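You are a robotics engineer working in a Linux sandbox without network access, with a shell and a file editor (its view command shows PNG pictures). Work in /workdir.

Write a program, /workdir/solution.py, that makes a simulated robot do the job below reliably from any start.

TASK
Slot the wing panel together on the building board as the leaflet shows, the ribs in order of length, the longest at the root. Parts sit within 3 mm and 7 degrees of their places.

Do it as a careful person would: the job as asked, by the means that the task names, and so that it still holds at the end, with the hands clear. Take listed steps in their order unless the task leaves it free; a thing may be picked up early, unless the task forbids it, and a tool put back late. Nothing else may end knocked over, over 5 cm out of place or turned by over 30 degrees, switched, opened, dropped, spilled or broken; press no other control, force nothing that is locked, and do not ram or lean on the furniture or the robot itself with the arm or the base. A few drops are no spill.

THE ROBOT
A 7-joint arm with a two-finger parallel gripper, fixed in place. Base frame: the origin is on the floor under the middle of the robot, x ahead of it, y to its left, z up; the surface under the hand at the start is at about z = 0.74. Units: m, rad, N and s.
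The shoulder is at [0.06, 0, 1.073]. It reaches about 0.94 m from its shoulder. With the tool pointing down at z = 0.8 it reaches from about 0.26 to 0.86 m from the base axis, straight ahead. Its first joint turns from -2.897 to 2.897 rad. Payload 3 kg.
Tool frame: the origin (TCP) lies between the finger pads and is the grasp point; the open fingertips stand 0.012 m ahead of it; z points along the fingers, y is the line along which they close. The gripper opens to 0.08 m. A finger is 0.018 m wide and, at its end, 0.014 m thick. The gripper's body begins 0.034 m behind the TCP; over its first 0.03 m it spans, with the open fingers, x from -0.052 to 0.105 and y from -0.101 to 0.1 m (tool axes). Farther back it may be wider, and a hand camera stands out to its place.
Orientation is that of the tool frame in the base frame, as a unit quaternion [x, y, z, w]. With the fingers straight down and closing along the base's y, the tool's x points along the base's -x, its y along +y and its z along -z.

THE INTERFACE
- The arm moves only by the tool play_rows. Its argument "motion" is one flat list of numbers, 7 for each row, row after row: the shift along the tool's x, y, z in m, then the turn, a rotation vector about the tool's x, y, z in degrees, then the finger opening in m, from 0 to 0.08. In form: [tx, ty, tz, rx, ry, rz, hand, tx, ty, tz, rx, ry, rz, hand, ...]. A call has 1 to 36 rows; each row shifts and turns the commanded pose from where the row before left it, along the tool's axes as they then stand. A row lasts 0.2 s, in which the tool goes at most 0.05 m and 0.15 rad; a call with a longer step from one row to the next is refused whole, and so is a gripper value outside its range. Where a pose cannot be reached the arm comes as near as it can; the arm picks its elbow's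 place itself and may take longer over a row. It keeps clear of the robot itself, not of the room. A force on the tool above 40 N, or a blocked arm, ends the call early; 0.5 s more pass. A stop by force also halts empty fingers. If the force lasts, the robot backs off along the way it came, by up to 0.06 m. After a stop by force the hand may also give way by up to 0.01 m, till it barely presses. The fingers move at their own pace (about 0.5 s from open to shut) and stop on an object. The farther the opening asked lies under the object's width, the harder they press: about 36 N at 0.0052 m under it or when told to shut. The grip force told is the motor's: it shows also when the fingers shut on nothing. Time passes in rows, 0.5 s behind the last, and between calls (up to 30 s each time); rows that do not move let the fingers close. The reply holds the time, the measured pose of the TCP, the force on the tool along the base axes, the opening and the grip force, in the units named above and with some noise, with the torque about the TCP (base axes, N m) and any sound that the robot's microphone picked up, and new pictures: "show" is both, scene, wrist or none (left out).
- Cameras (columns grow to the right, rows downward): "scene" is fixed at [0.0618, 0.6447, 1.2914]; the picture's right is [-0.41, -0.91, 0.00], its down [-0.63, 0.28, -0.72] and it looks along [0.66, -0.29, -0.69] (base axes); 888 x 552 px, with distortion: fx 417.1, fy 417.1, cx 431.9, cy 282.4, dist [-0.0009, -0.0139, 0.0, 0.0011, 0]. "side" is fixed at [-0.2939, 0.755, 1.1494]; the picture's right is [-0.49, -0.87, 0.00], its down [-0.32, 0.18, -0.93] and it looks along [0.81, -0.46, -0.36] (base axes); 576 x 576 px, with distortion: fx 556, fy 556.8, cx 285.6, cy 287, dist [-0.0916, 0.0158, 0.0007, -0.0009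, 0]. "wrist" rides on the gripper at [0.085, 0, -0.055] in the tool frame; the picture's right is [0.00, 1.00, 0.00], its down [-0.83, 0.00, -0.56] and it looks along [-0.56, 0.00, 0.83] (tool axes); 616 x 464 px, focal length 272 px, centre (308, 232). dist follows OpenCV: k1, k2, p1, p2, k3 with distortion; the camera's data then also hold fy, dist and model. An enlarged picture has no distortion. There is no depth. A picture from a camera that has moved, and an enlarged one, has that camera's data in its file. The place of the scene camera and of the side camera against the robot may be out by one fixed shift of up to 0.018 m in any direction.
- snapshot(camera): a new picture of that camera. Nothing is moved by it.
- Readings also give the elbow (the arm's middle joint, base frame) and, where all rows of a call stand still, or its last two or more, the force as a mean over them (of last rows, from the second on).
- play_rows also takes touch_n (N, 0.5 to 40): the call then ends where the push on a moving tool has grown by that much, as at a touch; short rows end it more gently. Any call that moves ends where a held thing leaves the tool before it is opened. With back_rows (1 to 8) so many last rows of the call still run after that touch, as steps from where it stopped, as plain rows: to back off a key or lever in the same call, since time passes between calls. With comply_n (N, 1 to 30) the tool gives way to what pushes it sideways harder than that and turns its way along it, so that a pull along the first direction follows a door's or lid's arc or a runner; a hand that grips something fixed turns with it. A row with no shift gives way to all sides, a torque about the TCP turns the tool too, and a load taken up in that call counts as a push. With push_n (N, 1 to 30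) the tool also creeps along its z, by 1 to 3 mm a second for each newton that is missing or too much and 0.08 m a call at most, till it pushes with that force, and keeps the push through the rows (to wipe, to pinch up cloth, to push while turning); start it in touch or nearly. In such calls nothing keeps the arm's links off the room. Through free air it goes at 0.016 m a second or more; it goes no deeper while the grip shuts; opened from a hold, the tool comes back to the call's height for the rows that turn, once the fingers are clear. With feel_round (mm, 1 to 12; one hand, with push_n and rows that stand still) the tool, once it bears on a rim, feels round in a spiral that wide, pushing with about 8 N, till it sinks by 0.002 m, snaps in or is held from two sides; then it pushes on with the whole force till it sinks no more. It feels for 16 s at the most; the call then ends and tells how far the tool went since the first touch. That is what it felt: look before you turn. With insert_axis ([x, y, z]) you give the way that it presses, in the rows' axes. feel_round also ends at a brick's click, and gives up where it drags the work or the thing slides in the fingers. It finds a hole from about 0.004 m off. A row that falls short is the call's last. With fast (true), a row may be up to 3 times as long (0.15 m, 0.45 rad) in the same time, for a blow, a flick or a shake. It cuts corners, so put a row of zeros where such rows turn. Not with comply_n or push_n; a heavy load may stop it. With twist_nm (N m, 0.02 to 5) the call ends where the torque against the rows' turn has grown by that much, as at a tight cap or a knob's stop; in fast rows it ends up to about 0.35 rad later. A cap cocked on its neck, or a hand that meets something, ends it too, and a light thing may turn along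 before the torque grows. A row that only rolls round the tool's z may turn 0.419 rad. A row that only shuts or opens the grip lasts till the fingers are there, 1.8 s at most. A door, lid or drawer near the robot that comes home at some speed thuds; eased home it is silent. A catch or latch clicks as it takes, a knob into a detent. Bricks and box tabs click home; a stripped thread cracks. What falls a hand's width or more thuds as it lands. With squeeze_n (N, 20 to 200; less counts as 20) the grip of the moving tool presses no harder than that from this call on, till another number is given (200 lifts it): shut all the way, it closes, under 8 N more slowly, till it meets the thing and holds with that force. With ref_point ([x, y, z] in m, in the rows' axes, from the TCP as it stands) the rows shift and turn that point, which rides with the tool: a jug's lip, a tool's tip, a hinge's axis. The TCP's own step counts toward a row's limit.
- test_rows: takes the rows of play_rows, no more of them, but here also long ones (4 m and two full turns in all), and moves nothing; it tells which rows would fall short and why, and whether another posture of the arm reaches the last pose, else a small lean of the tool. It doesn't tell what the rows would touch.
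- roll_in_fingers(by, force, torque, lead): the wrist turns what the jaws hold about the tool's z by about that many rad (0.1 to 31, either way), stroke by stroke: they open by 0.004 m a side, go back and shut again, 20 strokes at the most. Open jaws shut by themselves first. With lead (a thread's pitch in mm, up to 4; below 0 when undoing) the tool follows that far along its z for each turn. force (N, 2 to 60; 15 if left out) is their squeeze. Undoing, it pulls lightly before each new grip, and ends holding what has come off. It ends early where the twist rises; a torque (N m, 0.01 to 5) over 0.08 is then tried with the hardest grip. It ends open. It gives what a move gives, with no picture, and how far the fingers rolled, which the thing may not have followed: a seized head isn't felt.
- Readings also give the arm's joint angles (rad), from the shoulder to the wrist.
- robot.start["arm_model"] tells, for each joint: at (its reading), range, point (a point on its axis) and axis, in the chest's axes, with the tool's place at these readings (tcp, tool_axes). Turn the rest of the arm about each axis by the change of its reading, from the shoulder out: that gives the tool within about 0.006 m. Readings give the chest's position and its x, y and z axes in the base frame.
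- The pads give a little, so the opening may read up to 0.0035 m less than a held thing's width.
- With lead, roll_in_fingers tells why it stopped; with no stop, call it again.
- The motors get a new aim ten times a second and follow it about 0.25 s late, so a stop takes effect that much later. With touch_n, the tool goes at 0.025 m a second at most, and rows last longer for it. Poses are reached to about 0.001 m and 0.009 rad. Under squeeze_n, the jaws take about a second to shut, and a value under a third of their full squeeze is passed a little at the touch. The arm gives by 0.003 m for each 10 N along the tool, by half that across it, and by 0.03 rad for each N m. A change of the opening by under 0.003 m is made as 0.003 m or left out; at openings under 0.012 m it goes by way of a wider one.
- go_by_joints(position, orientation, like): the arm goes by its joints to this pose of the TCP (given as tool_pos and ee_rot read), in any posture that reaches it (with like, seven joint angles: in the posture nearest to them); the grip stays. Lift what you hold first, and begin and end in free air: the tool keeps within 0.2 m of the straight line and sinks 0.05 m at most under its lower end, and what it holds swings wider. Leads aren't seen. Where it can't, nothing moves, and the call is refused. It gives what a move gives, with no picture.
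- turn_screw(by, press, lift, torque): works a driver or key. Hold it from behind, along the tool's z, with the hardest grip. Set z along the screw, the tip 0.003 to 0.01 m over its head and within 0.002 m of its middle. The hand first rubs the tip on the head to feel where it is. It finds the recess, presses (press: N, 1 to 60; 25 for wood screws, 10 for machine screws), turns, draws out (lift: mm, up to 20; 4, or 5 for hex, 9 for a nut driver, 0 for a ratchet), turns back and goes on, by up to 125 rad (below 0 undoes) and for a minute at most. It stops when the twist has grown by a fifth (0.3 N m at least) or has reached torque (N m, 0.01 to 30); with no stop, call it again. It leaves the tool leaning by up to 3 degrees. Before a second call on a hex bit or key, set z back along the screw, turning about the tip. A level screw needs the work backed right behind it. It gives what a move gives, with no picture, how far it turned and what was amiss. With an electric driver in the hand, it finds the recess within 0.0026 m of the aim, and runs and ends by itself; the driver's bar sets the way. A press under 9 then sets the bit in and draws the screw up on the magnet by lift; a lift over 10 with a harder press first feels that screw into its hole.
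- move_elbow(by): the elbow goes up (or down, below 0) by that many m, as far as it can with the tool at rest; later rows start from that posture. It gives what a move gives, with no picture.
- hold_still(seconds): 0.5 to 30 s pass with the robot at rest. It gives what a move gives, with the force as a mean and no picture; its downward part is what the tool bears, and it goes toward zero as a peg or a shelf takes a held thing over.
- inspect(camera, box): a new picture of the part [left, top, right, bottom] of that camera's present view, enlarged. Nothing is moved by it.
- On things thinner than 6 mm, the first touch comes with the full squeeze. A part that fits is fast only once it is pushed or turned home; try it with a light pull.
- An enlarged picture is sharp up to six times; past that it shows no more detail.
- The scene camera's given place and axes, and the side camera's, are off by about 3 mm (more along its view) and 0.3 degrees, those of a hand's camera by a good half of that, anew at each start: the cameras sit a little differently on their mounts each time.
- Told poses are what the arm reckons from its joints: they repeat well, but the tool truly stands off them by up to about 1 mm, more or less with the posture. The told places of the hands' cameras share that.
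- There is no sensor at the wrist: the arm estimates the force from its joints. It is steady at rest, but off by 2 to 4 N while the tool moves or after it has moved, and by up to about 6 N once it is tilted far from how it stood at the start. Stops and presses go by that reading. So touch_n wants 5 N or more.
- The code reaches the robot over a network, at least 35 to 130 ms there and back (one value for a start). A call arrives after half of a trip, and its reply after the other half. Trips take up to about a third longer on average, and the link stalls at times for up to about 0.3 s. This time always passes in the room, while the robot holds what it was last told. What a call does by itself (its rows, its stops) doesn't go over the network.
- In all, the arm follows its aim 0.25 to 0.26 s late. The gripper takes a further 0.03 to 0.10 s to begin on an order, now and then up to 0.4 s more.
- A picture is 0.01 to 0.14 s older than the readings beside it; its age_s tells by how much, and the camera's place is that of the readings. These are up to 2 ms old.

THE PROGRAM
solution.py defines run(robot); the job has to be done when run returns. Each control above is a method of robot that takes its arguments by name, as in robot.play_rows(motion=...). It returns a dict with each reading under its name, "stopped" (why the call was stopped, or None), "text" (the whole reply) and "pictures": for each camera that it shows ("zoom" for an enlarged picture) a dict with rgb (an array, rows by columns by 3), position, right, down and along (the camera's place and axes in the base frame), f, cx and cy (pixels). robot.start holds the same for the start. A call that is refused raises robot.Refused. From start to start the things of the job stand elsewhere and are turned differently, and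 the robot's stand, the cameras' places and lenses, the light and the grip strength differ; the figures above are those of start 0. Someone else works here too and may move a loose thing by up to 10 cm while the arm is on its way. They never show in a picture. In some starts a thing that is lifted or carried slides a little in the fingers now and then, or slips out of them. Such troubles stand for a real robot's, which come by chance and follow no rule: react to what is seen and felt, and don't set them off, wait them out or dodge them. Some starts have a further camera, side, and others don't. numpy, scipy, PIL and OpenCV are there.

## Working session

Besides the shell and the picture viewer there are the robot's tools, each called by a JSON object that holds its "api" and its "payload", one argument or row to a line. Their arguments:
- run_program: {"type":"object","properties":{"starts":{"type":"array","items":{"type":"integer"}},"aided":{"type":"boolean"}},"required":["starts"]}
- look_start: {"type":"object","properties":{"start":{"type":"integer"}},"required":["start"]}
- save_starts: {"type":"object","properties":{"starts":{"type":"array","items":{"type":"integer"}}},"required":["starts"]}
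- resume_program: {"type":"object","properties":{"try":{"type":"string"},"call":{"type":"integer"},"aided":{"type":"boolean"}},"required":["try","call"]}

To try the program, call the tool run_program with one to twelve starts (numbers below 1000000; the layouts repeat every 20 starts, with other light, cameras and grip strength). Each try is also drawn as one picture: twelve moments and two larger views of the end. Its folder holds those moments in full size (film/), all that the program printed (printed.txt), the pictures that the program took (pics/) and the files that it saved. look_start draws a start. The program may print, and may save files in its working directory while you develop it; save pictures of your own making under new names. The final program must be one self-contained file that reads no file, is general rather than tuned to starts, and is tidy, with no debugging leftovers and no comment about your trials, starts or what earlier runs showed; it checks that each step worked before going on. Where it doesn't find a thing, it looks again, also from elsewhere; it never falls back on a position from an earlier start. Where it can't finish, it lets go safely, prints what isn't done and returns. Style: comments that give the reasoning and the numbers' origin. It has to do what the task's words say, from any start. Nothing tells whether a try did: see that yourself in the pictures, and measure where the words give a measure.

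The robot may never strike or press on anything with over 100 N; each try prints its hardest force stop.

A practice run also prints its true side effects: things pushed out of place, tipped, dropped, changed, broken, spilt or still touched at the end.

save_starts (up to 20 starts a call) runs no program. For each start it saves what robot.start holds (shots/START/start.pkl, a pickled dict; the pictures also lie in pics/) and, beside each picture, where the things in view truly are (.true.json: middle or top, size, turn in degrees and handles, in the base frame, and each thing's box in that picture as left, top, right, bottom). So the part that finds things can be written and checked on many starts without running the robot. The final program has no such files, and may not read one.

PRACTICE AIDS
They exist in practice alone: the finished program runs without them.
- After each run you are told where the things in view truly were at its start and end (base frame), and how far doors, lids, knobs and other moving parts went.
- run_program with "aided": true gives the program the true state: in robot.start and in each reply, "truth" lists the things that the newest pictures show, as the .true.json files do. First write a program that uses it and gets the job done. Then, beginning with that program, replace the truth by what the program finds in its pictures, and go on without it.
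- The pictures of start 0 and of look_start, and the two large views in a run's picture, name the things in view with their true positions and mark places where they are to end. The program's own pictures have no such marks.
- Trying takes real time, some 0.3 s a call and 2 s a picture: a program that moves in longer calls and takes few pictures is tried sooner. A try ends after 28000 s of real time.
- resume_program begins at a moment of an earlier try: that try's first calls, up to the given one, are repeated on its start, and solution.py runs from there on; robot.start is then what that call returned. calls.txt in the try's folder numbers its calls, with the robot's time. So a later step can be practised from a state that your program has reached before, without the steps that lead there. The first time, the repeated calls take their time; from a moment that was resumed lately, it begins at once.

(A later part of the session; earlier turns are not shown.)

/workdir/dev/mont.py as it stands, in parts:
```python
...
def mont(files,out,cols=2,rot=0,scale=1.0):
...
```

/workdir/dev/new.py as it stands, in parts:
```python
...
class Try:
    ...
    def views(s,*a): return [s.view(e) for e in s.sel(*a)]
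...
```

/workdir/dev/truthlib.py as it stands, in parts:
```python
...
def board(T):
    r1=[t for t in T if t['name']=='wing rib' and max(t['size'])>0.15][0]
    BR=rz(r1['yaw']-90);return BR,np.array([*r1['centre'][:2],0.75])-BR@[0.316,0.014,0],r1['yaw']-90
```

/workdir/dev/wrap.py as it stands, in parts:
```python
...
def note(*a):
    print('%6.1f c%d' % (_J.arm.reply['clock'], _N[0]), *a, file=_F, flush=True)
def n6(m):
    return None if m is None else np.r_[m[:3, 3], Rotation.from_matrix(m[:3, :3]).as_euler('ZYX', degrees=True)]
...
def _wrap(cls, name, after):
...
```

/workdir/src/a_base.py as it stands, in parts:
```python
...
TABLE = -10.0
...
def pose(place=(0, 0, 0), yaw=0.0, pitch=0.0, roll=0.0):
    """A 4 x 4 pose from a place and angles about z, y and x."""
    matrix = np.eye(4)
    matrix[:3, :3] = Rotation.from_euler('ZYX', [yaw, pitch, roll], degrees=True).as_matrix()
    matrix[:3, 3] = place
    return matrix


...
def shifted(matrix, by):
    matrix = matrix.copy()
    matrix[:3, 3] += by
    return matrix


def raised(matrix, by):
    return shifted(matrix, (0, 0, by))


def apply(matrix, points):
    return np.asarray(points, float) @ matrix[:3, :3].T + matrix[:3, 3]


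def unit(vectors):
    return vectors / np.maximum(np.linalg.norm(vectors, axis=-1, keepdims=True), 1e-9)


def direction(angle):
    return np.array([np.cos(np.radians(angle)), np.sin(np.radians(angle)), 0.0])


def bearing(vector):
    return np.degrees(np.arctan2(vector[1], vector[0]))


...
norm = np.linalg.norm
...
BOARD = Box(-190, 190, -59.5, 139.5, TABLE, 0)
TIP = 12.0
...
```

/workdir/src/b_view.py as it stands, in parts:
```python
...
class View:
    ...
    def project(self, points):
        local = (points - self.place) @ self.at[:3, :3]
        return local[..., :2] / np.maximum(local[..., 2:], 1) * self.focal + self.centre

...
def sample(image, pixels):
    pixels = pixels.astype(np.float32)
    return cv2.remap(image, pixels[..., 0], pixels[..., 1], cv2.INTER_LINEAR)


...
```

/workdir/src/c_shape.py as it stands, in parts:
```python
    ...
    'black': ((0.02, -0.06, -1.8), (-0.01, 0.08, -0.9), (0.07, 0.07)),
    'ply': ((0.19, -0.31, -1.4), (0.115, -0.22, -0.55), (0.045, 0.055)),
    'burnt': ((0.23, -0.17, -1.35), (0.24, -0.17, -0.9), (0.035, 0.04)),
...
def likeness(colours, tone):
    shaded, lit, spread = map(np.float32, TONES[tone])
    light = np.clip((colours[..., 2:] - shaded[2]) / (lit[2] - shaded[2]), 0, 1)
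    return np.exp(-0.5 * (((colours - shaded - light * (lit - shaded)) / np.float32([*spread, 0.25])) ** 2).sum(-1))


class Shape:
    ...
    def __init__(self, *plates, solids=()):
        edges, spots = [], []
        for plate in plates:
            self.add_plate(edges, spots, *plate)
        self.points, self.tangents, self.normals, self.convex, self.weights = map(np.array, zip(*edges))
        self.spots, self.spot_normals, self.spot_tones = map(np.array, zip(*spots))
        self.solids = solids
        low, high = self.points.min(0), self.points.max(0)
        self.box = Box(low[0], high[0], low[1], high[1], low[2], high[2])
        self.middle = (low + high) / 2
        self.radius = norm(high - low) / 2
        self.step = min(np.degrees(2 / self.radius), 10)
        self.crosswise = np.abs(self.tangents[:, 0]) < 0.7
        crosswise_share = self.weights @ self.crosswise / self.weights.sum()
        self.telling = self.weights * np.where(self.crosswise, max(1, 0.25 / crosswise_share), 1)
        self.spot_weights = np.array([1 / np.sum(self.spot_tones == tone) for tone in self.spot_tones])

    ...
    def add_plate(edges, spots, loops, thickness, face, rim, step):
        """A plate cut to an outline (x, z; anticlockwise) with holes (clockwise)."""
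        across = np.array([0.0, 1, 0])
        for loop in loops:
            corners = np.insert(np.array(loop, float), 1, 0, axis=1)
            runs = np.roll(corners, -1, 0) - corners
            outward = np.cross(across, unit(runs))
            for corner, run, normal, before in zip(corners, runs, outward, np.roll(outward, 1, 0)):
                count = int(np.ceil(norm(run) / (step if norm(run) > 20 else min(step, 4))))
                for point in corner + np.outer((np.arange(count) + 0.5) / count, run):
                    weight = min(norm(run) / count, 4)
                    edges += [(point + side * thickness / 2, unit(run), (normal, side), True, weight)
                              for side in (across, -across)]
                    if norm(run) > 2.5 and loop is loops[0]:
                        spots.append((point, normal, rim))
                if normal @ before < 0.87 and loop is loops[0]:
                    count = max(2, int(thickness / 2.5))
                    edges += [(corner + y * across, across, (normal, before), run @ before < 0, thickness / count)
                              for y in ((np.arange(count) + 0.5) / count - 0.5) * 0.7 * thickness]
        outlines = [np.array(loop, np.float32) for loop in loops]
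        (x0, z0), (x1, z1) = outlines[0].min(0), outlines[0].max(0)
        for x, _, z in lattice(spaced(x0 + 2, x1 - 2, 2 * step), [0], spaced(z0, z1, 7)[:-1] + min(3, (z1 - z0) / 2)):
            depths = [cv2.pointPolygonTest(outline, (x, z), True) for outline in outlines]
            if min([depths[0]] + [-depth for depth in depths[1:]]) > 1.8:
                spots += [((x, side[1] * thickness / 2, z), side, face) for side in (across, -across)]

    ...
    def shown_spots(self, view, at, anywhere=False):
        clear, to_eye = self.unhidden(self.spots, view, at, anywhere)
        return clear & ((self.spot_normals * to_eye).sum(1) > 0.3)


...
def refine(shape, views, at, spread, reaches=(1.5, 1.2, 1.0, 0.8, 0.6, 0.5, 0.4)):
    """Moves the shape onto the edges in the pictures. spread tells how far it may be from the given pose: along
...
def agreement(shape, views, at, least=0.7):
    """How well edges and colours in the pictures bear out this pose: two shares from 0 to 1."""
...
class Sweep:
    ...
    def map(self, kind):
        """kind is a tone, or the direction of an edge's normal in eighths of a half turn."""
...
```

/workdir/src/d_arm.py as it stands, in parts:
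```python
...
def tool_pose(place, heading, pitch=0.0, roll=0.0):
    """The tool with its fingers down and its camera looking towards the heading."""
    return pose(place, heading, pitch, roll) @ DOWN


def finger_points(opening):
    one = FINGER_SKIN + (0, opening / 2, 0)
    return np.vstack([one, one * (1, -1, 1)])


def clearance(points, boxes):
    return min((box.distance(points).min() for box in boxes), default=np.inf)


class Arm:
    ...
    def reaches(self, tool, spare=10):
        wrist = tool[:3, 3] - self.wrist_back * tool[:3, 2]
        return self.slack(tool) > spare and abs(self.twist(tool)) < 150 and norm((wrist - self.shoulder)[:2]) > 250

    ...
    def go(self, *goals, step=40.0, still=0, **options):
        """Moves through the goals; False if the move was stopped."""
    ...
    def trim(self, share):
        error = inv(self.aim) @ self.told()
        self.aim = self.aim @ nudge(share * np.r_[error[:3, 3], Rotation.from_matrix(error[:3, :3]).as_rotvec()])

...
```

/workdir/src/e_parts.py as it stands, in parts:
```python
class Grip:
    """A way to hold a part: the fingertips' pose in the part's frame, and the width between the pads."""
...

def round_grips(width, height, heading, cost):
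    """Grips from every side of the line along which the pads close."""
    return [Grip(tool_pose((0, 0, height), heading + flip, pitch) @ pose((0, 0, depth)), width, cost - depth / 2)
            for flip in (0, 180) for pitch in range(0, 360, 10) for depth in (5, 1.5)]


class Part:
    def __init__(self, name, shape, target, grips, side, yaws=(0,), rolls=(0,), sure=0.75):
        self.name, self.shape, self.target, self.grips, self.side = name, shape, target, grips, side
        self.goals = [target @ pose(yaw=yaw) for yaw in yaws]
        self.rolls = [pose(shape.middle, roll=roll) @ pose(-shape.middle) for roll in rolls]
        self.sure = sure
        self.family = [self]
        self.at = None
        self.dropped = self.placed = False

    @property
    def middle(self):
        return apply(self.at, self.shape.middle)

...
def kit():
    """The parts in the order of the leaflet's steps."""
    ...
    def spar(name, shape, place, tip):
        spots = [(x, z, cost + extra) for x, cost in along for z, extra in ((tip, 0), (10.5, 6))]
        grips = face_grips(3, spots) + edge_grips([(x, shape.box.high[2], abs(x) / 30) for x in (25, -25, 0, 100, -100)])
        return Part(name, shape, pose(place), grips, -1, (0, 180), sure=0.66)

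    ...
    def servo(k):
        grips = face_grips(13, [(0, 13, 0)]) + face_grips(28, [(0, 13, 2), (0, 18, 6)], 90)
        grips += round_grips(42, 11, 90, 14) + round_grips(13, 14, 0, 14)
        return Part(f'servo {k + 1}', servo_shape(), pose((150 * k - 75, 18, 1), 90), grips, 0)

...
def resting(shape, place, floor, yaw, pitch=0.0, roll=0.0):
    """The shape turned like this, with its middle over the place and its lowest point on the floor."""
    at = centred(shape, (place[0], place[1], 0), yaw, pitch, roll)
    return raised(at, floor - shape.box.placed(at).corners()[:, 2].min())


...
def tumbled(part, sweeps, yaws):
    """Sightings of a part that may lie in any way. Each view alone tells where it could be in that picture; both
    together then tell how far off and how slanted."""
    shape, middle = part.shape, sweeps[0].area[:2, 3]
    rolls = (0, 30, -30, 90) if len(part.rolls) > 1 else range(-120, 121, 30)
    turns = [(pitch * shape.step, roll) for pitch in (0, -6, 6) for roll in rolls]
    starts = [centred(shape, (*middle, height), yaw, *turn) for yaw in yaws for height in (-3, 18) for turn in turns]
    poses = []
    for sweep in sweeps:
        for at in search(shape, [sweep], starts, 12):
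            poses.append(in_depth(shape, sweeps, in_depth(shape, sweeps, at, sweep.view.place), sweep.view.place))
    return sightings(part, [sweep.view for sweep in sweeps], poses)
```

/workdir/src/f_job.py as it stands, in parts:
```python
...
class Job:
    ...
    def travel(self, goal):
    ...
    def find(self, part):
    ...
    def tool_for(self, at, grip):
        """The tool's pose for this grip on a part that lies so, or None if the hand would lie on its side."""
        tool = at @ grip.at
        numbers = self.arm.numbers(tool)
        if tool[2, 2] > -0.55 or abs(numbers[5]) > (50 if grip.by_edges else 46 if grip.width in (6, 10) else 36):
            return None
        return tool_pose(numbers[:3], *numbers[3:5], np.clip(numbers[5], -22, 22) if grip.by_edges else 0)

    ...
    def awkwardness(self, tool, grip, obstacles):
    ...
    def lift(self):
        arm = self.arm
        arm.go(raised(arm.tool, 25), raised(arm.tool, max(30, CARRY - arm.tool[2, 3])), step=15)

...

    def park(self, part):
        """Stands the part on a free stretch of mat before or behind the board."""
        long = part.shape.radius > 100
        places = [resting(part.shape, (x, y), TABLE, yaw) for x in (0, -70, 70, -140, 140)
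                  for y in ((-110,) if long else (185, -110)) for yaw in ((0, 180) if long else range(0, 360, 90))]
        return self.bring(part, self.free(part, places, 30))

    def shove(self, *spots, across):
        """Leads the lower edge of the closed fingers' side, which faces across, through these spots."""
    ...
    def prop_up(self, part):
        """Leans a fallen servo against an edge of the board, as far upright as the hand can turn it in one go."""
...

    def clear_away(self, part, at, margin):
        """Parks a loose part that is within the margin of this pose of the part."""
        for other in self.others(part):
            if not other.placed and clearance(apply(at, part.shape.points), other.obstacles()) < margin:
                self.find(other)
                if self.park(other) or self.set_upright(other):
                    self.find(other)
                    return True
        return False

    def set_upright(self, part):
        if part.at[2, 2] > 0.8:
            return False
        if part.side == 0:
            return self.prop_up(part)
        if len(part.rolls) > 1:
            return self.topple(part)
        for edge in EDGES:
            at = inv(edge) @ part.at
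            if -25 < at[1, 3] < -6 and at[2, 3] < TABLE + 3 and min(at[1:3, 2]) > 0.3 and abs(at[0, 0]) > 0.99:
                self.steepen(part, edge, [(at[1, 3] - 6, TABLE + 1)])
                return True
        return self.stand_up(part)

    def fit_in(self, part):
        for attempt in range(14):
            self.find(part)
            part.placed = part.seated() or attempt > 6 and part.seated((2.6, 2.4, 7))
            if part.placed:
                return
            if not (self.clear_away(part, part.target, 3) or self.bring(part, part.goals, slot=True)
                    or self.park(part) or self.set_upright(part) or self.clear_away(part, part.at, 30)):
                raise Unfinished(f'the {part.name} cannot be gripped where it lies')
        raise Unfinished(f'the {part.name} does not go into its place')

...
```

```bash
cd /workdir; cat dev/wrap.py dev/new.py dev/mkres.py dev/show.py dev/rep.py dev/drop.py dev/mkdrop.sh dev/build.sh; cat /tmp/s1.py; ls runs; ls runs/021_start28 | head; ls runs/021_start28/pics | tail -50
```

```text
# ---------------------------------------------------------------- dev only: logging
import json, time, traceback
np.set_printoptions(precision=1, suppress=True, linewidth=250)
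_F = None; _J = None; _LOG = []; _N = [0]
def note(*a):
    print('%6.1f c%d' % (_J.arm.reply['clock'], _N[0]), *a, file=_F, flush=True)
def n6(m):
    return None if m is None else np.r_[m[:3, 3], Rotation.from_matrix(m[:3, :3]).as_euler('ZYX', degrees=True)]
class Spy:
    def __init__(s, r): s.r = r; s.start = r.start; s.Refused = r.Refused
    def __getattr__(s, k):
        f = getattr(s.r, k)
        def g(**kw):
            t = f(**kw); _N[0] += 1; s.truth = t.get('truth') or []
            if t.get('stopped'):
                txt = str(t['stopped']).split(';')[0].replace('the force on the tool changed by as much as was asked', 'touch')
                note('   STOP' if 'touch' not in txt and 'feel_round' not in kw else '   stop', k, txt[:140], apply(inv(_J.arm.board), 1000 * np.array(t['tool_pos'])), np.array(t['force']), 'w%.1f' % (1000 * t['grip_width']))
            for l in t['text'].split('\n'):
                if 'sound' in l or 'hear' in l or 'short' in l: note('   TEXT', l[:160])
            return t
        return g
_TAG = ['']
def _wrap(cls, name, after):
    f = getattr(cls, name)
    def g(s, *a, **k):
        t = time.process_time(); old = _TAG[0]
        if cls is Job and name in ('survey', 'look_closely', 'look_widely', 'pick', 'calibrate', 'find_leaflet', 'find_board', 'check_panel'):
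            _TAG[0] = name + ':' + (a[0].name if a and isinstance(a[0], Part) else '')
        r = f(s, *a, **k); _TAG[0] = old
        after(s, r, time.process_time() - t, *a, **k); return r
    setattr(cls, name, g)
def _pic(s, v, t, box=None):
    _LOG.append(dict(tag=_TAG[0], told=v.told.tolist(), f=v.focal, c=v.centre.tolist(), tool=s.arm.told().tolist(), grip=s.arm.width, at=v.at.tolist(),
                     board=s.arm.board.tolist(), white=s.mount.white.tolist(), truth=s.robot.truth, q=s.arm.reply['joint angles'], call=_N[0]))
_wrap(Job, 'picture', _pic)
_wrap(Mount, 'calibrate', lambda s, r, t, v, b: note('cal', len(v), n6(r[0]), r[1], n6(s.correction), s.white, 't%.1f' % t))
_wrap(Job, 'find_leaflet', lambda s, r, t: note('leaflet', n6(s.leaflet.at), 'shoulder', s.arm.shoulder))
_wrap(Job, 'survey', lambda s, r, t: note('survey t%.1f' % t, *['\n      %s %s %s' % (q.name, n6(q.at), getattr(q, 'sc', '')) for q in s.parts]))
_wrap(Job, 'best', lambda s, r, t, p, f: setattr(p, 'sc', ['%d%s' % (100 * x[0], '' if x[2] is p else x[2].name[-2:]) for x in sorted(f, key=lambda x: -x[0])[:3]]))
_wrap(Job, 'look_closely', lambda s, r, t, p, again=True: note('close', p.name, r[0] > p.sure, '%d' % (100 * r[0]), n6(r[1]), *getattr(p, 'sc', ''), 'was', n6(p.at), 't%.1f' % t))
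_wrap(Job, 'look_widely', lambda s, r, t, p, g, h, y: note('WIDE', p.name, g.corners().mean(0)[:2], h[0], '%d' % (100 * r[0]), 't%.1f' % t))
_wrap(Job, 'stand_up', lambda s, r, t, p: note('STAND', p.name, r))
for _n in ('prop_up', 'topple', 'park'):
    _wrap(Job, _n, lambda s, r, t, p, _n=_n: note('STAND', _n, p.name, r))
_wrap(Job, 'shove', lambda s, r, t, *a, across: note('  shove', a[0], a[-1]))
_wrap(Job, 'plan', lambda s, r, t, p, g: note('  plan', *((n6(r[0].at @ DOWN), r[0].width, n6(r[1])) if r else (None,)), 't%.1f' % t))
_wrap(Job, 'pick', lambda s, r, t, p, g: note('  pick' if r else '  PICKFAIL', n6(p.at), 'w%.1f' % s.arm.width, s.arm.tool[:3, 3] - (p.at @ g.at)[:3, 3]))
_wrap(Job, 'seat', lambda s, r, t, tool, *a: note('  seat', s.arm.tool[:3, 3] - tool[:3, 3], np.array(s.arm.reply['force'])))
_wrap(Job, 'check_panel', lambda s, r, t: note('panel', *['%s:%d%s' % (q.name[:2] + q.name[-1], 100 * q.sc if np.isscalar(q.sc) else -1, q.misfit()) for q in s.parts]))
import pickle, base64, zlib
_ST = {}
_find = Job.find
def _find2(s, part):
    _ST[_N[0]] = pickle.dumps(dict(arm={k: v for k, v in vars(s.arm).items() if k not in ('robot', 'reply')}, mount=vars(s.mount), leaflet=s.leaflet.at,
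                      lens=(s.lens.focal, s.lens.centre), parts=[(q.at, q.dropped, q.placed) for q in s.parts], part=part.name))
    return _find(s, part)
Job.find = _find2
def restore(robot, blob):
    global _J, _F
    _F = open('log.txt', 'w'); st = pickle.loads(base64.b64decode(blob))
    s = _J = Job.__new__(Job); s.robot = Spy(robot); s.arm = Arm.__new__(Arm); vars(s.arm).update(st['arm']); s.arm.robot = s.robot; s.arm.reply = robot.start
    s.mount = Mount(CAMERA); vars(s.mount).update(st['mount']); s.parts = kit(); s.load = np.zeros((0, 3)); s.leaflet = Box(-230, 230, 0, 60, 0, 300, st['leaflet'])
    s.lens = View(dict(rgb=np.zeros((464, 616, 3), np.uint8), f=st['lens'][0], cx=st['lens'][1][0] + .5, cy=st['lens'][1][1] + .5, position=[0, 0, 0], right=[1, 0, 0], down=[0, 1, 0], along=[0, 0, 1]))
    for q, x in zip(s.parts, st['parts']): q.at, q.dropped, q.placed = x
    return s, next(q for q in s.parts if q.name == st['part'])
def finish():
    note('END cpu %.0f' % time.process_time())
    json.dump(_LOG, open('log.json', 'w')); pickle.dump(_ST, open('states.pkl', 'wb'))
_init = Job.__init__
def _init2(s, robot):
    global _J
    _init(s, robot); _J = s
Job.__init__ = _init2
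_run = run
def run(robot):
    global _F
    _F = open('log.txt', 'w')
    try:
        _run(Spy(robot))
    except Exception:
        note(traceback.format_exc()); print(traceback.format_exc()[-200:])
    finish()
import sys,pickle,os,glob,json,time;sys.path[:0]=['/workdir/dev','/workdir']
import numpy as np
from PIL import Image
from mont import mont
np.set_printoptions(precision=1,suppress=True,linewidth=220)
exec(compile(''.join(open(f).read() for f in sorted(glob.glob('/workdir/src/*.py'))),'src','exec'))
def n6(m): return None if m is None else np.r_[m[:3,3],Rotation.from_matrix(m[:3,:3]).as_euler('ZYX',degrees=True)]
class Try:
    def __init__(s,name):
        s.dir=glob.glob('/workdir/runs/%s'%name.replace('_','_start'))[0];s.log=json.load(open(s.dir+'/log.json'))
        F=[f for f in sorted(glob.glob(s.dir+'/pics/*.png'),key=lambda f:int(f.split('/')[-1].split('_')[0])) if not f.split('/')[-1].startswith('000_')]
        for e,f in zip(s.log,F[-len(s.log):]): e['file']=f
        s.white=None
        if int(name[:3])<=16:
            s.white=np.ones(3)*200;s.white=white_level(s.views('',3,18))
    def sel(s,tag,lo=0,hi=1e9): return [e for e in s.log if e['tag'].startswith(tag) and lo<=e['call']<=hi]
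    def view(s,e):
        t=np.array(e['told']);v=View(dict(rgb=np.array(Image.open(e['file']).convert('RGB')),position=t[:3,3]/1000,right=t[:3,0],down=t[:3,1],along=t[:3,2],f=e['f'],cx=e['c'][0]+.5,cy=e['c'][1]+.5),np.array(e['tool'])[:3,3])
        v.at=np.array(e['at']);v.tool=inv(np.array(e['board']))@np.array(e['tool']);v.prepare(s.white if s.white is not None else np.array(e['white']),v.tool,e['grip']);v.e=e;return v
    def views(s,*a): return [s.view(e) for e in s.sel(*a)]
def draw(v,sh,at,im=None,col=(255,255,0),k=1):
    im=cv2.resize(v.rgb,None,fx=k,fy=k) if im is None else im
    for p in (v.project(apply(at,sh.points[sh.shown_edges(v,at)]))+.5)*k-.5: cv2.circle(im,(int(p[0]*16),int(p[1]*16)),10,col,-1,cv2.LINE_AA,4)
    return im
"""mkres.py TRY CALL [script]: solution.py that goes on from that call (a call at which find began)."""
import sys,pickle,base64,glob,os
r=glob.glob('/workdir/runs/'+sys.argv[1].replace('_','_start'))[0];S=pickle.load(open(r+'/states.pkl','rb'))
if len(sys.argv)<3: print({k:pickle.loads(v)['part'] for k,v in S.items()});sys.exit()
body=open(sys.argv[3]).read() if len(sys.argv)>3 else 'def script(job, part):\n    job.fit_in(part)\n'
open('/tmp/res.py','w').write(body+'''
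def run(robot):
    job, part = restore(robot, %r)
    try: script(job, part)
    except Exception as e: note(traceback.format_exc()[-600:]); print(repr(e))
    finish()
'''%base64.b64encode(S[int(sys.argv[2])]))
os.system('/workdir/dev/build.sh /tmp/res.py')
import sys,re,glob
r=glob.glob('/workdir/runs/'+sys.argv[1].replace('_','_start'))[0];lo,hi=(int(a) for a in (sys.argv[2:4] or (47,9999)))
for l in open(r+'/log.txt'):
    g=re.match(r'\s*[\d.]+ c(\d+) (.*)',l)
    if g and lo<=int(g[1])<=hi and 'panel' not in l:
        l=re.sub(' +',' ',g[2]).replace('[ ','[').replace(' ]',']').replace('play_rows stopped in ','').replace('trailing edge','TE').replace('-0. ','0 ').replace('. ',' ').replace('.]',']')
        l=re.sub(r' t[\d.]+$','',l)
        if len(sys.argv)<5: l=re.sub(r' was \[.*','',l)
        print(g[1],l[:170])
import sys,glob,re
for r in sorted(glob.glob('/workdir/runs/%s_*'%sys.argv[1]),key=lambda r:int(r.split('start')[1])):
    try: L=open(r+'/log.txt').read().split('\n')
    except: print(r,'no log');continue
    L=[re.sub(' +',' ',l).replace('[ ','[').replace(' ]',']') for l in L]
    picks=sum(' pick ' in l for l in L);feel=sum('stop' in l and 'touch' not in l and 'STOP' not in l for l in L)
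    print('==',r.split('/')[-1],'picks',picks,'feel',feel,open(r+'/printed.txt').read().strip()[-150:],L[-2])
    cur=''
    for l in L:
        if ' close ' in l: cur=l.split(' close ')[1].split(' True')[0].split(' False')[0]
        if re.search('STOP|TEXT|FAIL|False|None|Error|WIDE|STAND|DROP',l): print('   ',cur,'|',l.replace('play_rows stopped in ','').replace(' (the readings are from after the stop)','').replace('the force on the tool passed its limit at','F')[:170])

# ---------------------------------------------------------------- dev only: forced drops
WHICH = lambda name, rng: CHOICE
_rng = None; _drop = {'left': None, 'done': set(), 'w': 0}
_move = Job.move
def _move2(s, part, grip, goal, slot):
    global _rng
    if _rng is None: _rng = np.random.default_rng(int(s.lens.rgb.sum()))
    _drop['left'] = None
    if part.name not in _drop['done']:
        _drop['done'].add(part.name)
        if WHICH(part.name, _rng):
            _drop['left'] = -1; _drop['w'] = grip.width; _drop['share'] = _rng.uniform(0.02, 1.0)
    _move(s, part, grip, goal, slot); _drop['left'] = None
Job.move = _move2
_play = Arm.play
def _play2(s, rows, **o):
    if _drop['left'] is not None and s.opening == 0 and len(_J.load) and len(rows) > 5 and not o:
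        k = max(1, int(_drop['share'] * len(rows))); _drop['left'] = None
        rows = [list(r) for r in rows[:k + 1]]
        for r in rows[k - 1:]: r[6] = (_drop['w'] + 6) / 1000
        _play(s, rows); _play(s, s.rest(2)); note('DROP at', s.tool[:3, 3])
        return False
    return _play(s, rows, **o)
Arm.play = _play2
_fit_in = Job.fit_in
def _fit_in2(s, part):
    if part.name == 'STOPAT': raise Unfinished('test over')
    try: _fit_in(s, part)
    except Unfinished as e:
        note('FAILED', e); print(e)
        if 'spar' in part.name and 'carbon' not in part.name: raise
Job.fit_in = _fit_in2
#!/bin/sh
cd /workdir; sed "s/CHOICE/$1/; s/STOPAT/$2/" dev/drop.py > /tmp/drop.py; dev/build.sh /tmp/drop.py
#!/bin/sh
cd /workdir
if [ "$1" = final ]; then cat src/*.py > solution.py; else cat src/*.py dev/wrap.py $1 > solution.py; fi
python3 -c "import solution" && wc -l solution.py; rm -rf __pycache__
def script(job, part):
    for part in job.parts[2:5]:
        job.find(part); job.park(part); job.find(part)
        across = np.cross(unit(part.at[:3, 0] * (1, 1, 0)), (0, 0, 1)); way = across if across[1] < 0 else -across
        top = part.middle + (0, 0, 4)
        job.shove(top - 8 * way, top + 8 * way, across=way); part.dropped = True
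        try: job.fit_in(part)
        except Unfinished as e: note('FAILED', e); break
002_start12
003_start12
004_start12
005_start12
006_start12
007_start12
008_start0
008_start1
008_start2
008_start3
008_start4
008_start5
008_start7
008_start8
009_start10
009_start11
009_start13
009_start14
009_start15
009_start16
009_start17
009_start18
009_start19
009_start20
009_start6
009_start9
010_start21
010_start26
010_start32
010_start34
011_start21
012_start22
012_start23
012_start24
012_start25
012_start26
012_start27
012_start28
012_start29
012_start30
012_start32
012_start34
012_start35
013_start29
014_start22
014_start23
014_start25
014_start27
014_start31
014_start33
014_start34
014_start35
014_start36
014_start37
014_start38
014_start39
015_start22
016_start22
017_start28
017_start31
018_start28
019_start28
020_start28
021_start28
calls.txt
film
film.png
log.json
log.txt
pics
printed.txt
solution.py
states.pkl
233_zoom.json
233_zoom.png
236_zoom.json
236_zoom.png
238_wrist.json
238_wrist.png
251_zoom.json
251_zoom.png
253_zoom.json
253_zoom.png
255_zoom.json
255_zoom.png
258_zoom.json
258_zoom.png
260_zoom.json
260_zoom.png
262_zoom.json
262_zoom.png
270_zoom.json
270_zoom.png
273_zoom.json
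273_zoom.png
276_zoom.json
276_zoom.png
279_zoom.json
279_zoom.png
282_zoom.json
282_zoom.png
284_zoom.json
284_zoom.png
287_zoom.json
287_zoom.png
290_zoom.json
290_zoom.png
294_zoom.json
294_zoom.png
296_zoom.json
296_zoom.png
300_zoom.json
300_zoom.png
303_zoom.json
303_zoom.png
306_zoom.json
306_zoom.png
309_zoom.json
309_zoom.png
313_zoom.json
313_zoom.png
316_zoom.json
316_zoom.png
```

```bash
cd /workdir; python3 dev/show.py 021_28 0 400 | tail -50; cat dev/mont.py; python3 - <<'E'
from dev.new import *
T=Try('021_28')
print([(e['call'],e['tag']) for e in T.log if e['call']>95])
E
```

```text
5 close pale spar True 111 [-338.8 100 -2.5 90 0 0.6] 111 91 88
5  plan [0 0 16 0 0 0] 3 [0 -110 -10 180 0 0]
10  pick [-338.7 99.7 -2.3 90 -0.2 0.5] w2.5 [-0.3 0.4 -0.4]
17 STAND park pale spar True
23 close pale spar True 112 [-0.4 -110.3 -10.3 -179.8 0 0.1] 112 91 77
28  shove [-0.4 -102.2 1.2] [-0.3 -118.2 1.2]
40 close pale spar True 91 [-0.3 -111.4 -8.9 -179.8 0 -89.8] 91 75 74
40 WIDE pale spar [-0.4 -110.2] 55 91
40  plan None
40  plan None
40 STAND park pale spar False
40  plan [0 -10.5 7.5 0 0 90] 15.0 [25 -64.5 1.5 0 0 -90]
44  stop row 4: touch [-0.4 -119.3 2.3] [-0.6 1.6 0.4] w21.6
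45  pick [-0.1 -111.7 -8 -179.8 0 -89.8] w14.0 [-0.2 0 -0.1]
57  shove [24.9 -62.5 6] [24.9 -65 -9]
57 STAND pale spar True
62 close pale spar True 90 [25 -66.1 -10.3 0 0 -10.7] 90 74 73
62  plan [0 0 22.5 180 0 0] 3 [0 35.9 0 0 0 0]
66  pick [25.5 -65.8 -10 0 0.1 -10.3] w2.2 [0.1 -0.1 0.1]
70  stop row 9: touch [0.6 36.3 25.7] [1.3 2.1 -1.5] w2.2
71  seat [0.2 0 -0.2] [3.5 0.8 3.1]
79 close pale spar True 98 [-0.5 35.9 -0.4 0 0 -0.1] 98 80 68
84 close rib 1 True 116 [315.1 -19.7 -4.3 90 0 -0] 116 67 3 63 2
84  plan [18 0 23 0 0 0] 3 [0 -144.3 -10 90 0 0]
89  pick [315 -20 -4.1 90 -0.1 0.3] w2.5 [-0.3 0.4 -0.2]
93  stop row 12: touch [0.3 -126.5 16.9] [0.6 1.3 0.2] w2.5
96 STAND park rib 1 True
100 close rib 1 False 62 [0.1 -151.8 -8 90 -6.3 0.3] 112 2 62 58 3
108 close rib 1 True 121 [0.3 -142.6 -7.8 90 -4.9 0.1] 121 62 50
108 WIDE rib 1 [0.3 -110.5] 55 121
113  shove [-7.6 -109.5 12.5] [8.4 -109.5 12.5]
118 WIDE rib 1 [0.4 -109.5] 55 0
123 WIDE rib 1 [0.4 -109.5] 110 0
127 WIDE rib 1 [0 -95] 200.0 0
132 WIDE rib 1 [0 40] 190.0 0
137 WIDE rib 1 [-320 95] 205.0 0
143 WIDE rib 1 [315 -10] 120.0 0
148 WIDE rib 1 [0 215] 200.0 0
154 WIDE rib 1 [315 195] 100.0 0
154 FAILED the rib 1 was not found
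154 END cpu 237
import sys
from PIL import Image, ImageDraw
def mont(files,out,cols=2,rot=0,scale=1.0):
    ims=[Image.open(f).convert('RGB') for f in files]
    if rot: ims=[i.rotate(rot) for i in ims]
    if scale!=1: ims=[i.resize((int(i.width*scale),int(i.height*scale)),Image.LANCZOS) for i in ims]
    w=max(i.width for i in ims);h=max(i.height for i in ims)
    W=Image.new('RGB',(w*cols,h*((len(ims)+cols-1)//cols)))
    for k,(i,f) in enumerate(zip(ims,files)):
        W.paste(i,((k%cols)*w,(k//cols)*h)); ImageDraw.Draw(W).text(((k%cols)*w+3,(k//cols)*h+3),f.split('/')[-1],fill=(255,255,0))
    W.save(out)
if __name__=='__main__':
    mont(sys.argv[5:],sys.argv[1],int(sys.argv[2]),int(sys.argv[3]),float(sys.argv[4]))
[(98, 'look_closely:rib 1'), (100, 'look_closely:rib 1'), (102, 'look_widely:rib 1'), (104, 'look_widely:rib 1'), (106, 'look_closely:rib 1'), (108, 'look_closely:rib 1'), (115, 'look_widely:rib 1'), (118, 'look_widely:rib 1'), (121, 'look_widely:rib 1'), (123, 'look_widely:rib 1'), (125, 'look_widely:rib 1'), (127, 'look_widely:rib 1'), (129, 'look_widely:rib 1'), (132, 'look_widely:rib 1'), (135, 'look_widely:rib 1'), (137, 'look_widely:rib 1'), (140, 'look_widely:rib 1'), (143, 'look_widely:rib 1'), (145, 'look_widely:rib 1'), (148, 'look_widely:rib 1'), (151, 'look_widely:rib 1'), (154, 'look_widely:rib 1')]
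```

```bash
cd /workdir; python3 - <<'E'
from dev.new import *
T=Try('021_28')
mont([e['file'] for e in T.sel('',113,120)],'/tmp/m.png',2)
E
```

```text
(no output)
```

View /tmp/m.png

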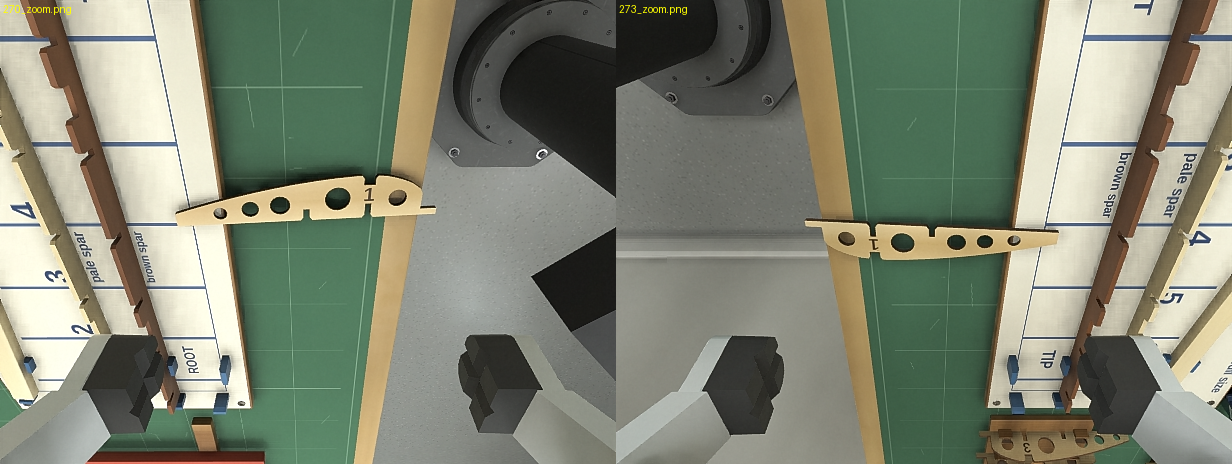

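```bash
cd /workdir; cat > /tmp/t.py <<'E'
from dev.new import *
T=Try('021_28');V=T.views('',113,120)
parts=kit();p=parts[3];sh=p.shape
np.set_printoptions(precision=3,suppress=True)
# colour at face pixel
for v,px in zip(V,([(300,195),(325,200),(250,203)],[(315,240),(360,238),(262,235)])):
    print([v.colours[y,x] for x,y in px])
best=[]
for roll in (90,-90):
  for x in range(-10,30,3):
    for pitch in (-4,):
      for yaw in (84,87,90,93,96):
        at=pose((x,-143,-7),yaw,pitch,roll)
        at=refine(sh,V,at,(5,5,3,2,2,5));best.append((agreement(sh,V,at)[0],at))
e,at=max(best,key=lambda b:b[0]);print(e,n6(at),agreement(sh,V,at))
for v in V:
    s=sh.shown_spots(v,at)
    for tone in ('ply','burnt'):
        sp=apply(at,sh.spots[s&(sh.spot_tones==tone)])
        if len(sp):
            c=sample(v.colours,v.project(sp[None]))[0];print(tone,len(c),np.percentile(c,(20,50,80),axis=0).T.tolist() and np.percentile(c,(20,50,80),axis=0).T,likeness(c,tone).mean())
E
python3 /tmp/t.py 2>&1 | tail -30 || true; PYTHONPATH=/workdir python3 /tmp/t.py
```

```text
[array([ 0.113, -0.189, -0.122], dtype=float32), array([ 0.103, -0.466, -1.261], dtype=float32), array([-0.123, -0.25 , -1.316], dtype=float32)]
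[array([ 0.124, -0.252, -0.224], dtype=float32), array([ 0.097, -0.208, -0.257], dtype=float32), array([ 0.108, -0.217, -0.194], dtype=float32)]
0.7461839777674962 [   2.63  -142.637   -6.152   90.103   -4.979   90.605] (np.float64(0.7461839777674962), np.float32(0.014337367))
ply 33 [[ 0.085  0.102  0.112]
 [-0.198 -0.185 -0.158]
 [-0.128 -0.109 -0.046]] 0.16857632
burnt 45 [[ 0.11   0.141  0.18 ]
 [-0.458 -0.433 -0.41 ]
 [-1.651 -1.532 -1.393]] 7.4676395e-06
ply 33 [[ 0.099  0.114  0.125]
 [-0.263 -0.233 -0.194]
 [-0.25  -0.206 -0.16 ]] 0.3086859
burnt 38 [[ 0.111  0.148  0.178]
 [-0.343 -0.301 -0.277]
 [-1.398 -1.328 -1.271]] 0.0018726658Traceback (most recent call last):
  File "/tmp/t.py", line 1, in <module>
    from dev.new import *
  File "/workdir/dev/new.py", line 6, in <module>
    exec(compile(''.join(open(f).read() for f in sorted(glob.glob('/workdir/src/*.py'))),'src','exec'))
    ~~~~^^^^^^^^^^^^^^^^^^^^^^^^^^^^^^^^^^^^^^^^^^^^^^^^^^^^^^^^^^^^^^^^^^^^^^^^^^^^^^^^^^^^^^^^^^^^^^^
  File "src", line 1, in <module>
ModuleNotFoundError: No module named 'cv2'
```

```bash
cd /workdir; python3 - <<'E'
from dev.new import *
T=Try('018_28')
E=T.sel('survey')
mont([E[i]['file'] for i in (0,1,6,7)],'/tmp/m.png',2)
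E
```

```text
(no output)
```

View /tmp/m.png

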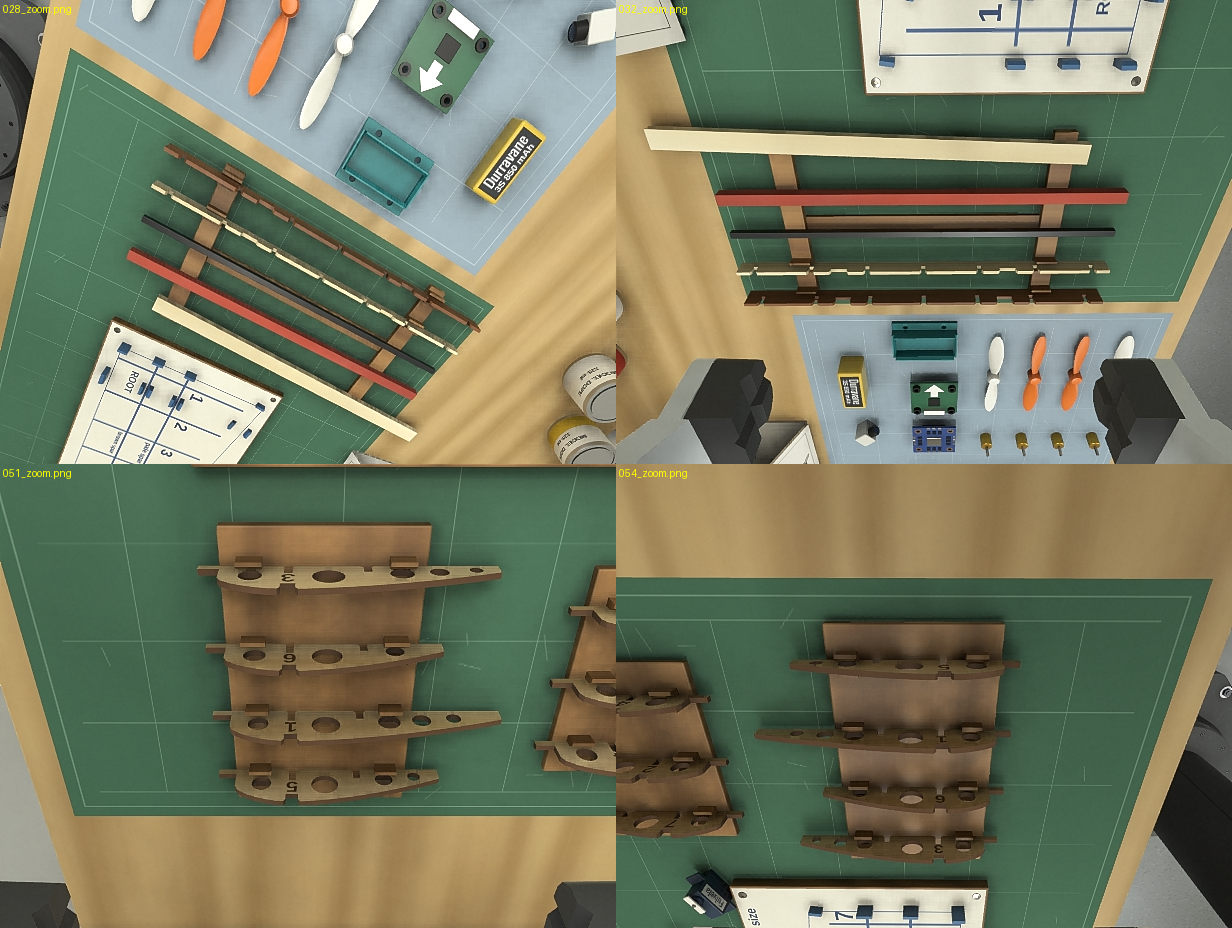

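```bash
cd /workdir; for r in runs/00[89]_* runs/01[0-4]_*; do grep -H -B3 -i "left the\|leaves\|slip" $r/log.txt 2>/dev/null | cut -c1-230 | sed 's/runs\///; s/\/log.txt//; s/  */ /g' | grep -v plan; done | head -50
```

```text
009_start13-STOP 415.2 stopped in row 1: the force on the tool passed its limit at 40 N (the readings are from after the stop); the commanded pose is now the measured one
009_start13-rib6 [5.8 0.5 10.9 t0 g2.3] [6.1 0.3 11.1 t0 g2.3] [ 0.5 -0. 1.1][ 0. -0. 5.][6.3 0.1 11.1 t0 g2.3] END [150.4 11.8 13. ] 90 0 [ 1.1 0.1 -0.5 2.5 0.1 0.6 1.3]
009_start13-servo [1.1 -0.1 9.1 t0 g12.1] [0.9 -0.5 9.0 t0 g12.1] [ 0.4 0.8 -0.5][ 3. -2. 0.][0.6 0.6 8.5 t0 g12.1] END [-74.5 17.5 16. ] 0 0 [ 1. 0. -0.1 2.6 0. 0.6 -1.5]
009_start13:STOP 485.1 stopped in row 3: the held thing left the tool; the commanded pose is now the measured one
012_start27- 155.3 c71 close brown spar True [-375.5 60.1 -4.4 93.2 2. -0.2] [92, 57, 53] q [ 1.1 0.6 0.2 1.7 -0.2 0.8 -1. ] t0.4
012_start27- 163.3 c75 pick [-375.5 60.1 -4. 93.2 2.1 -0.2] w2.7 [-0.1 -0.1 0.3]
012_start27: 164.4 c77 STOP play_rows stopped in row 15: the held thing left the tool [-1.9 -0.3 71. ] [-0.4 -1.1 -0.5] w0.0
012_start28- 671.8 c319 close carbon spar True [-304.5 100.1 -2.4 90. 0.1 -3.3] [108, 91] q [ 1.5 0.7 -0.2 1.6 0.2 0.9 1.7] t0.3
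012_start28- 680.4 c324 pick [-304.3 100.3 -2.2 89.9 0. -3.3] w5.3 [-0.7 -0.5 -0.6]
012_start28: 681.4 c326 STOP play_rows stopped in row 8: the held thing left the tool [-175.6 45.8 71.8] [1.4 2. 0.1] w0.0
012_start32- 645.9 c311 close servo 2 True [ 79.3 188.7 -9.5 87. 0.1 -0.5] [111] q [ 0.6 0.3 -0.5 2.2 0.3 0.6 1.3] t0.3
012_start32- 653.6 c315 pick [ 79.6 188.6 -9.5 86.8 0. -0.6] w12.4 [-0.4 0.3 0.1]
012_start32: 654.6 c317 STOP play_rows stopped in row 3: the held thing left the tool [ 77.6 143.3 72.3] [ 0.2 -0.1 -1. ] w0.0
012_start34- 94.8 c46 close trailing edge True [-231.9 105.4 -2.6 89. 0. -1.3] [115] q [ 1.3 0.9 0. 1.1 -0. 1.1 1.8] t0.4
012_start34- 102.8 c50 pick [-231.4 105.7 -2.6 89.1 -0.1 -1.3] w15.2 [-0.2 0.6 -0.2]
012_start34: 103.8 c52 STOP play_rows stopped in row 16: the held thing left the tool [24.1 95.1 51.4] [-3. -0.2 -0.1] w0.0
014_start39- 531.6 c255 close servo 1 True 111 [ 50.9 205.4 -9.4 152.9 -0.2 -0.4] 111 was [ 50.9 205.4 -10. 153. 0. -0. ] t0.6
014_start39- 540.3 c259 pick [ 50.8 205.3 -9.4 153.1 -0.1 -0.3] w12.0 [-0. -0.4 0.3]
014_start39: 541.4 c261 STOP play_rows stopped in row 4: the held thing left the tool [ 25.7 164.5 72.3] [ 1.9 1.6 -0.7] w0.0
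```

```bash
cd /workdir; python3 - <<'E'
import re
def sub(f,a,b,n=1):
    s=open(f).read();assert s.count(a)>=1,(f,a);open(f,'w').write(s.replace(a,b) if n==0 else s.replace(a,b,n))
c='src/c_shape.py'
sub(c,"'ply': ((0.19, -0.31, -1.4), (0.115, -0.22, -0.55), (0.045, 0.055))","'ply': ((0.18, -0.3, -1.4), (0.095, -0.19, -0.1), (0.045, 0.055))")
sub(c,"self.spots, self.spot_normals, self.spot_tones = map(np.array, zip(*spots))","self.spots, self.spot_normals, self.spot_tones, self.narrow = map(np.array, zip(*spots))")
sub(c,"spots.append((point, normal, rim))","spots.append((point, normal, rim, thickness < 4))")
sub(c,"side, face) for side","side, face, False) for side")
sub(c,"""        return clear & ((self.spot_normals * to_eye).sum(1) > 0.3)""","""        in_shade = self.narrow & (self.spot_normals @ at[2, :3] < 0.5)
        return clear & ~in_shade & ((self.spot_normals * to_eye).sum(1) > 0.3)""")
e='src/e_parts.py'
sub(e,"""    turns = [(pitch * shape.step, roll) for pitch in (0, -6, 6) for roll in rolls]
""","""    turns = [(pitch * shape.step, roll) for pitch in (0, -6, 6) for roll in rolls]
    turns += [(pitch, 0) for pitch in range(60, 301, 30) if shape.solids]
""")
sub(e,"for x in (25, -25, 0, 100, -100)])","for x in (25, -25, 0, 100, -100, 135, -135)])")
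sub(e,"""        grips += round_grips(42, 11, 90, 14) + round_grips(13, 14, 0, 14)
""","""        grips += round_grips(42, pose((0, 0, 11), 90), 14) + round_grips(13, pose((0, 0, 14)), 14)
        grips += round_grips(29.6, pose((4, 0, 14.8), roll=90), 20)
""")
sub(e,"""def round_grips(width, height, heading, cost):
    \"\"\"Grips from every side of the line along which the pads close.\"\"\"
    return [Grip(tool_pose((0, 0, height), heading + flip, pitch) @ pose((0, 0, depth)), width, cost - depth / 2)""","""def round_grips(width, frame, cost):
    \"\"\"Grips that close along the frame's y, from every side of that line.\"\"\"
    return [Grip(frame @ tool_pose((0, 0, 0), flip, pitch) @ pose((0, 0, depth)), width, cost - depth / 2)""")
f='src/f_job.py'
sub(f,'''    def park(self, part):
        """Stands the part on a free stretch of mat before or behind the board."""
        long = part.shape.radius > 100
        places = [resting(part.shape, (x, y), TABLE, yaw) for x in (0, -70, 70, -140, 140)
                  for y in ((-110,) if long else (185, -110)) for yaw in ((0, 180) if long else range(0, 360, 90))]
''','''    def park(self, part, rolls=(0,)):
        """Sets the part down on a free stretch of mat before or behind the board."""
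        places = [resting(part.shape, (x, y), TABLE, yaw, 0, roll) for x in (0, -70, 70, -140, 140) for y in (185, -110)
                  for yaw in range(0, 360, 90 if part.shape.solids else 180) for roll in rolls]
''')
sub(f,'''    def clear_away(self''','''    def drag(self, part):
        """Slides a part that has no room for the fingers beside it, with the closed fingertips pressing on its top."""
        arm, obstacles = self.arm, self.obstacles(part)
        points = apply(part.at, part.shape.points)
        along = bearing(part.at[:3, 0])
        fences = [self.leaflet, *obstacles, *([BOARD] if points[:, 2].max() < 0 else [])]
        room = min(clearance(points, fences), 2) - 0.5
        tops = [np.r_[part.middle[:2], points[norm((points - part.middle)[:, :2], axis=1) < 20, 2].max() + TIP]]
        tools = [tool_pose(top + aside * direction(along + 90), along + turn)
                 for top in tops for aside in (0, 6, -6, 12, -12) for turn in (0, 90, 180, 270)]
        options = []
        for by in (length * direction(along + turn) for length in (25, 50) for turn in range(0, 360, 45)):
            if min(clearance(points + share * by, fences) for share in (0.3, 0.6, 1)) > room and (points + by)[:, 1].min() > -175:
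                picks = ((self.tool_for(shifted(part.at, by), grip), grip) for grip in part.grips)
                if any(tool is not None and self.awkwardness(tool, grip, obstacles) < np.inf for tool, grip in picks):
                    options.append(by)
        tools = [tool for tool in tools if arm.reaches(tool) and self.room(tool) > 5
                 and clearance(apply(raised(tool, -1), finger_points(0)), fences) > 1]
        if not (options and tools):
            return False
        by = options[part.drags % len(options)]
        part.drags += 1
        arm.opening = 0
        if self.travel(raised(tools[0], 35)):
            arm.go(raised(tools[0], 8), raised(tools[0], -8), step=4, touch_n=6)
            arm.go(shifted(arm.tool, by), step=3, push_n=6)
            arm.trim(1.0)
        self.lift()
        part.at, part.dropped = shifted(part.at, by / 2), True
        return True

    def clear_away(self''')
sub(f,"or self.clear_away(part, part.at, 30)):","or self.clear_away(part, part.at, 30)\n                    or self.drag(part)):")
sub(f,"            return self.prop_up(part)\n","            return self.prop_up(part) or self.park(part, (90, -90))\n")
sub(e,"        self.dropped = self.placed = False\n","        self.dropped = self.placed = False\n        self.drags = 0\n")
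sub('dev/wrap.py',"for _n in ('prop_up', 'topple', 'park'):\n    _wrap(Job, _n, lambda s, r, t, p, _n=_n:","for _n in ('prop_up', 'topple', 'park', 'drag'):\n    _wrap(Job, _n, lambda s, r, t, p, *a, _n=_n:")
E
python3 /tmp/t.py | sed -n 3,3p
cat > /tmp/s1.py <<'E'
def script(job, part):
    for part in job.parts[3:5]:
        job.find(part); job.park(part); job.find(part)
        across = np.cross(unit(part.at[:3, 0] * (1, 1, 0)), (0, 0, 1)); way = across if across[1] < 0 else -across
        top = part.middle + (0, 0, 4)
        job.shove(top - 8 * way, top + 8 * way, across=way); part.dropped = True
        job.find(part); job.drag(part)
        try: job.fit_in(part)
        except Unfinished as e: note('FAILED', e); break
E
python3 dev/mkres.py 018_28 148 /tmp/s1.py
```

```text
0.7461839777674962 [   2.63  -142.637   -6.152   90.103   -4.979   90.605] (np.float64(0.7461839777674962), np.float32(0.8115685))
1475 solution.py
```

{"api": "resume_program", "payload": {
  "try": "018_start28",
  "call": 148
}}

```text
start 28: the program ran to its end; ended at 1294 s after 400 calls; force stops 2, the hardest at 40 N; side effects: none; picture: runs/022_start28/film.png
truly, at the start (base frame, m): main spar middle [0.259, 0.693, 0.757], turned 45.0 degrees; low spar middle [0.282, 0.67, 0.755], turned 45.0 degrees; trailing edge middle [0.389, 0.616, 0.752], turned 43.0 degrees; leading edge middle [0.332, 0.62, 0.753], turned 45.0 degrees; carbon spar middle [0.306, 0.646, 0.751], turned 45.0 degrees; wing rib middle [0.684, 0.147, 0.759], turned 45.0 degrees; wing rib middle [0.791, 0.282, 0.759], turned 45.0 degrees; wing rib middle [0.622, 0.198, 0.759], turned 45.0 degrees; wing rib middle [0.814, 0.249, 0.759], turned 45.0 degrees; wing rib middle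 [0.702, 0.108, 0.759], turned 45.0 degrees; wing rib middle [0.643, 0.162, 0.759], turned 45.0 degrees; wing rib middle [0.75, 0.298, 0.759], turned 45.0 degrees; wing servo middle [0.69, 0.338, 0.755], turned -108.0 degrees; wing servo middle [0.667, 0.42, 0.755], turned 91.0 degrees; battery deck middle [0.207, 0.745, 0.748], turned -45.0 degrees; orange propeller middle [0.081, 0.696, 0.747], turned -45.0 degrees
truly, at the end (base frame, m): main spar middle [0.451, 0.36, 0.759], turned 135.0 degrees; low spar middle [0.349, 0.578, 0.763], turned 74.0 degrees; trailing edge middle [0.522, 0.429, 0.754], turned 127.0 degrees; leading edge middle [0.332, 0.62, 0.753], turned 45.0 degrees; carbon spar middle [0.306, 0.646, 0.751], turned 45.0 degrees; wing rib middle [0.369, 0.49, 0.763], turned 45.0 degrees; wing rib middle [0.402, 0.453, 0.763], turned 45.0 degrees; wing rib middle [0.622, 0.198, 0.759], turned 45.0 degrees; wing rib middle [0.814, 0.249, 0.759], turned 45.0 degrees; wing rib middle [0.702, 0.108, 0.759], turned 45.0 degrees; wing rib middle [0.643, 0.162, 0.759], turned 45.0 degrees; wing rib middle [0.75, 0.298, 0.759], turned 45.0 degrees; wing servo middle [0.69, 0.338, 0.755], turned -108.0 degrees; wing servo middle [0.667, 0.42, 0.755], turned 91.0 degrees; battery deck middle [0.207, 0.745, 0.748], turned -45.0 degrees; white propeller middle [0.114, 0.729, 0.747], turned -45.0 degrees
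```

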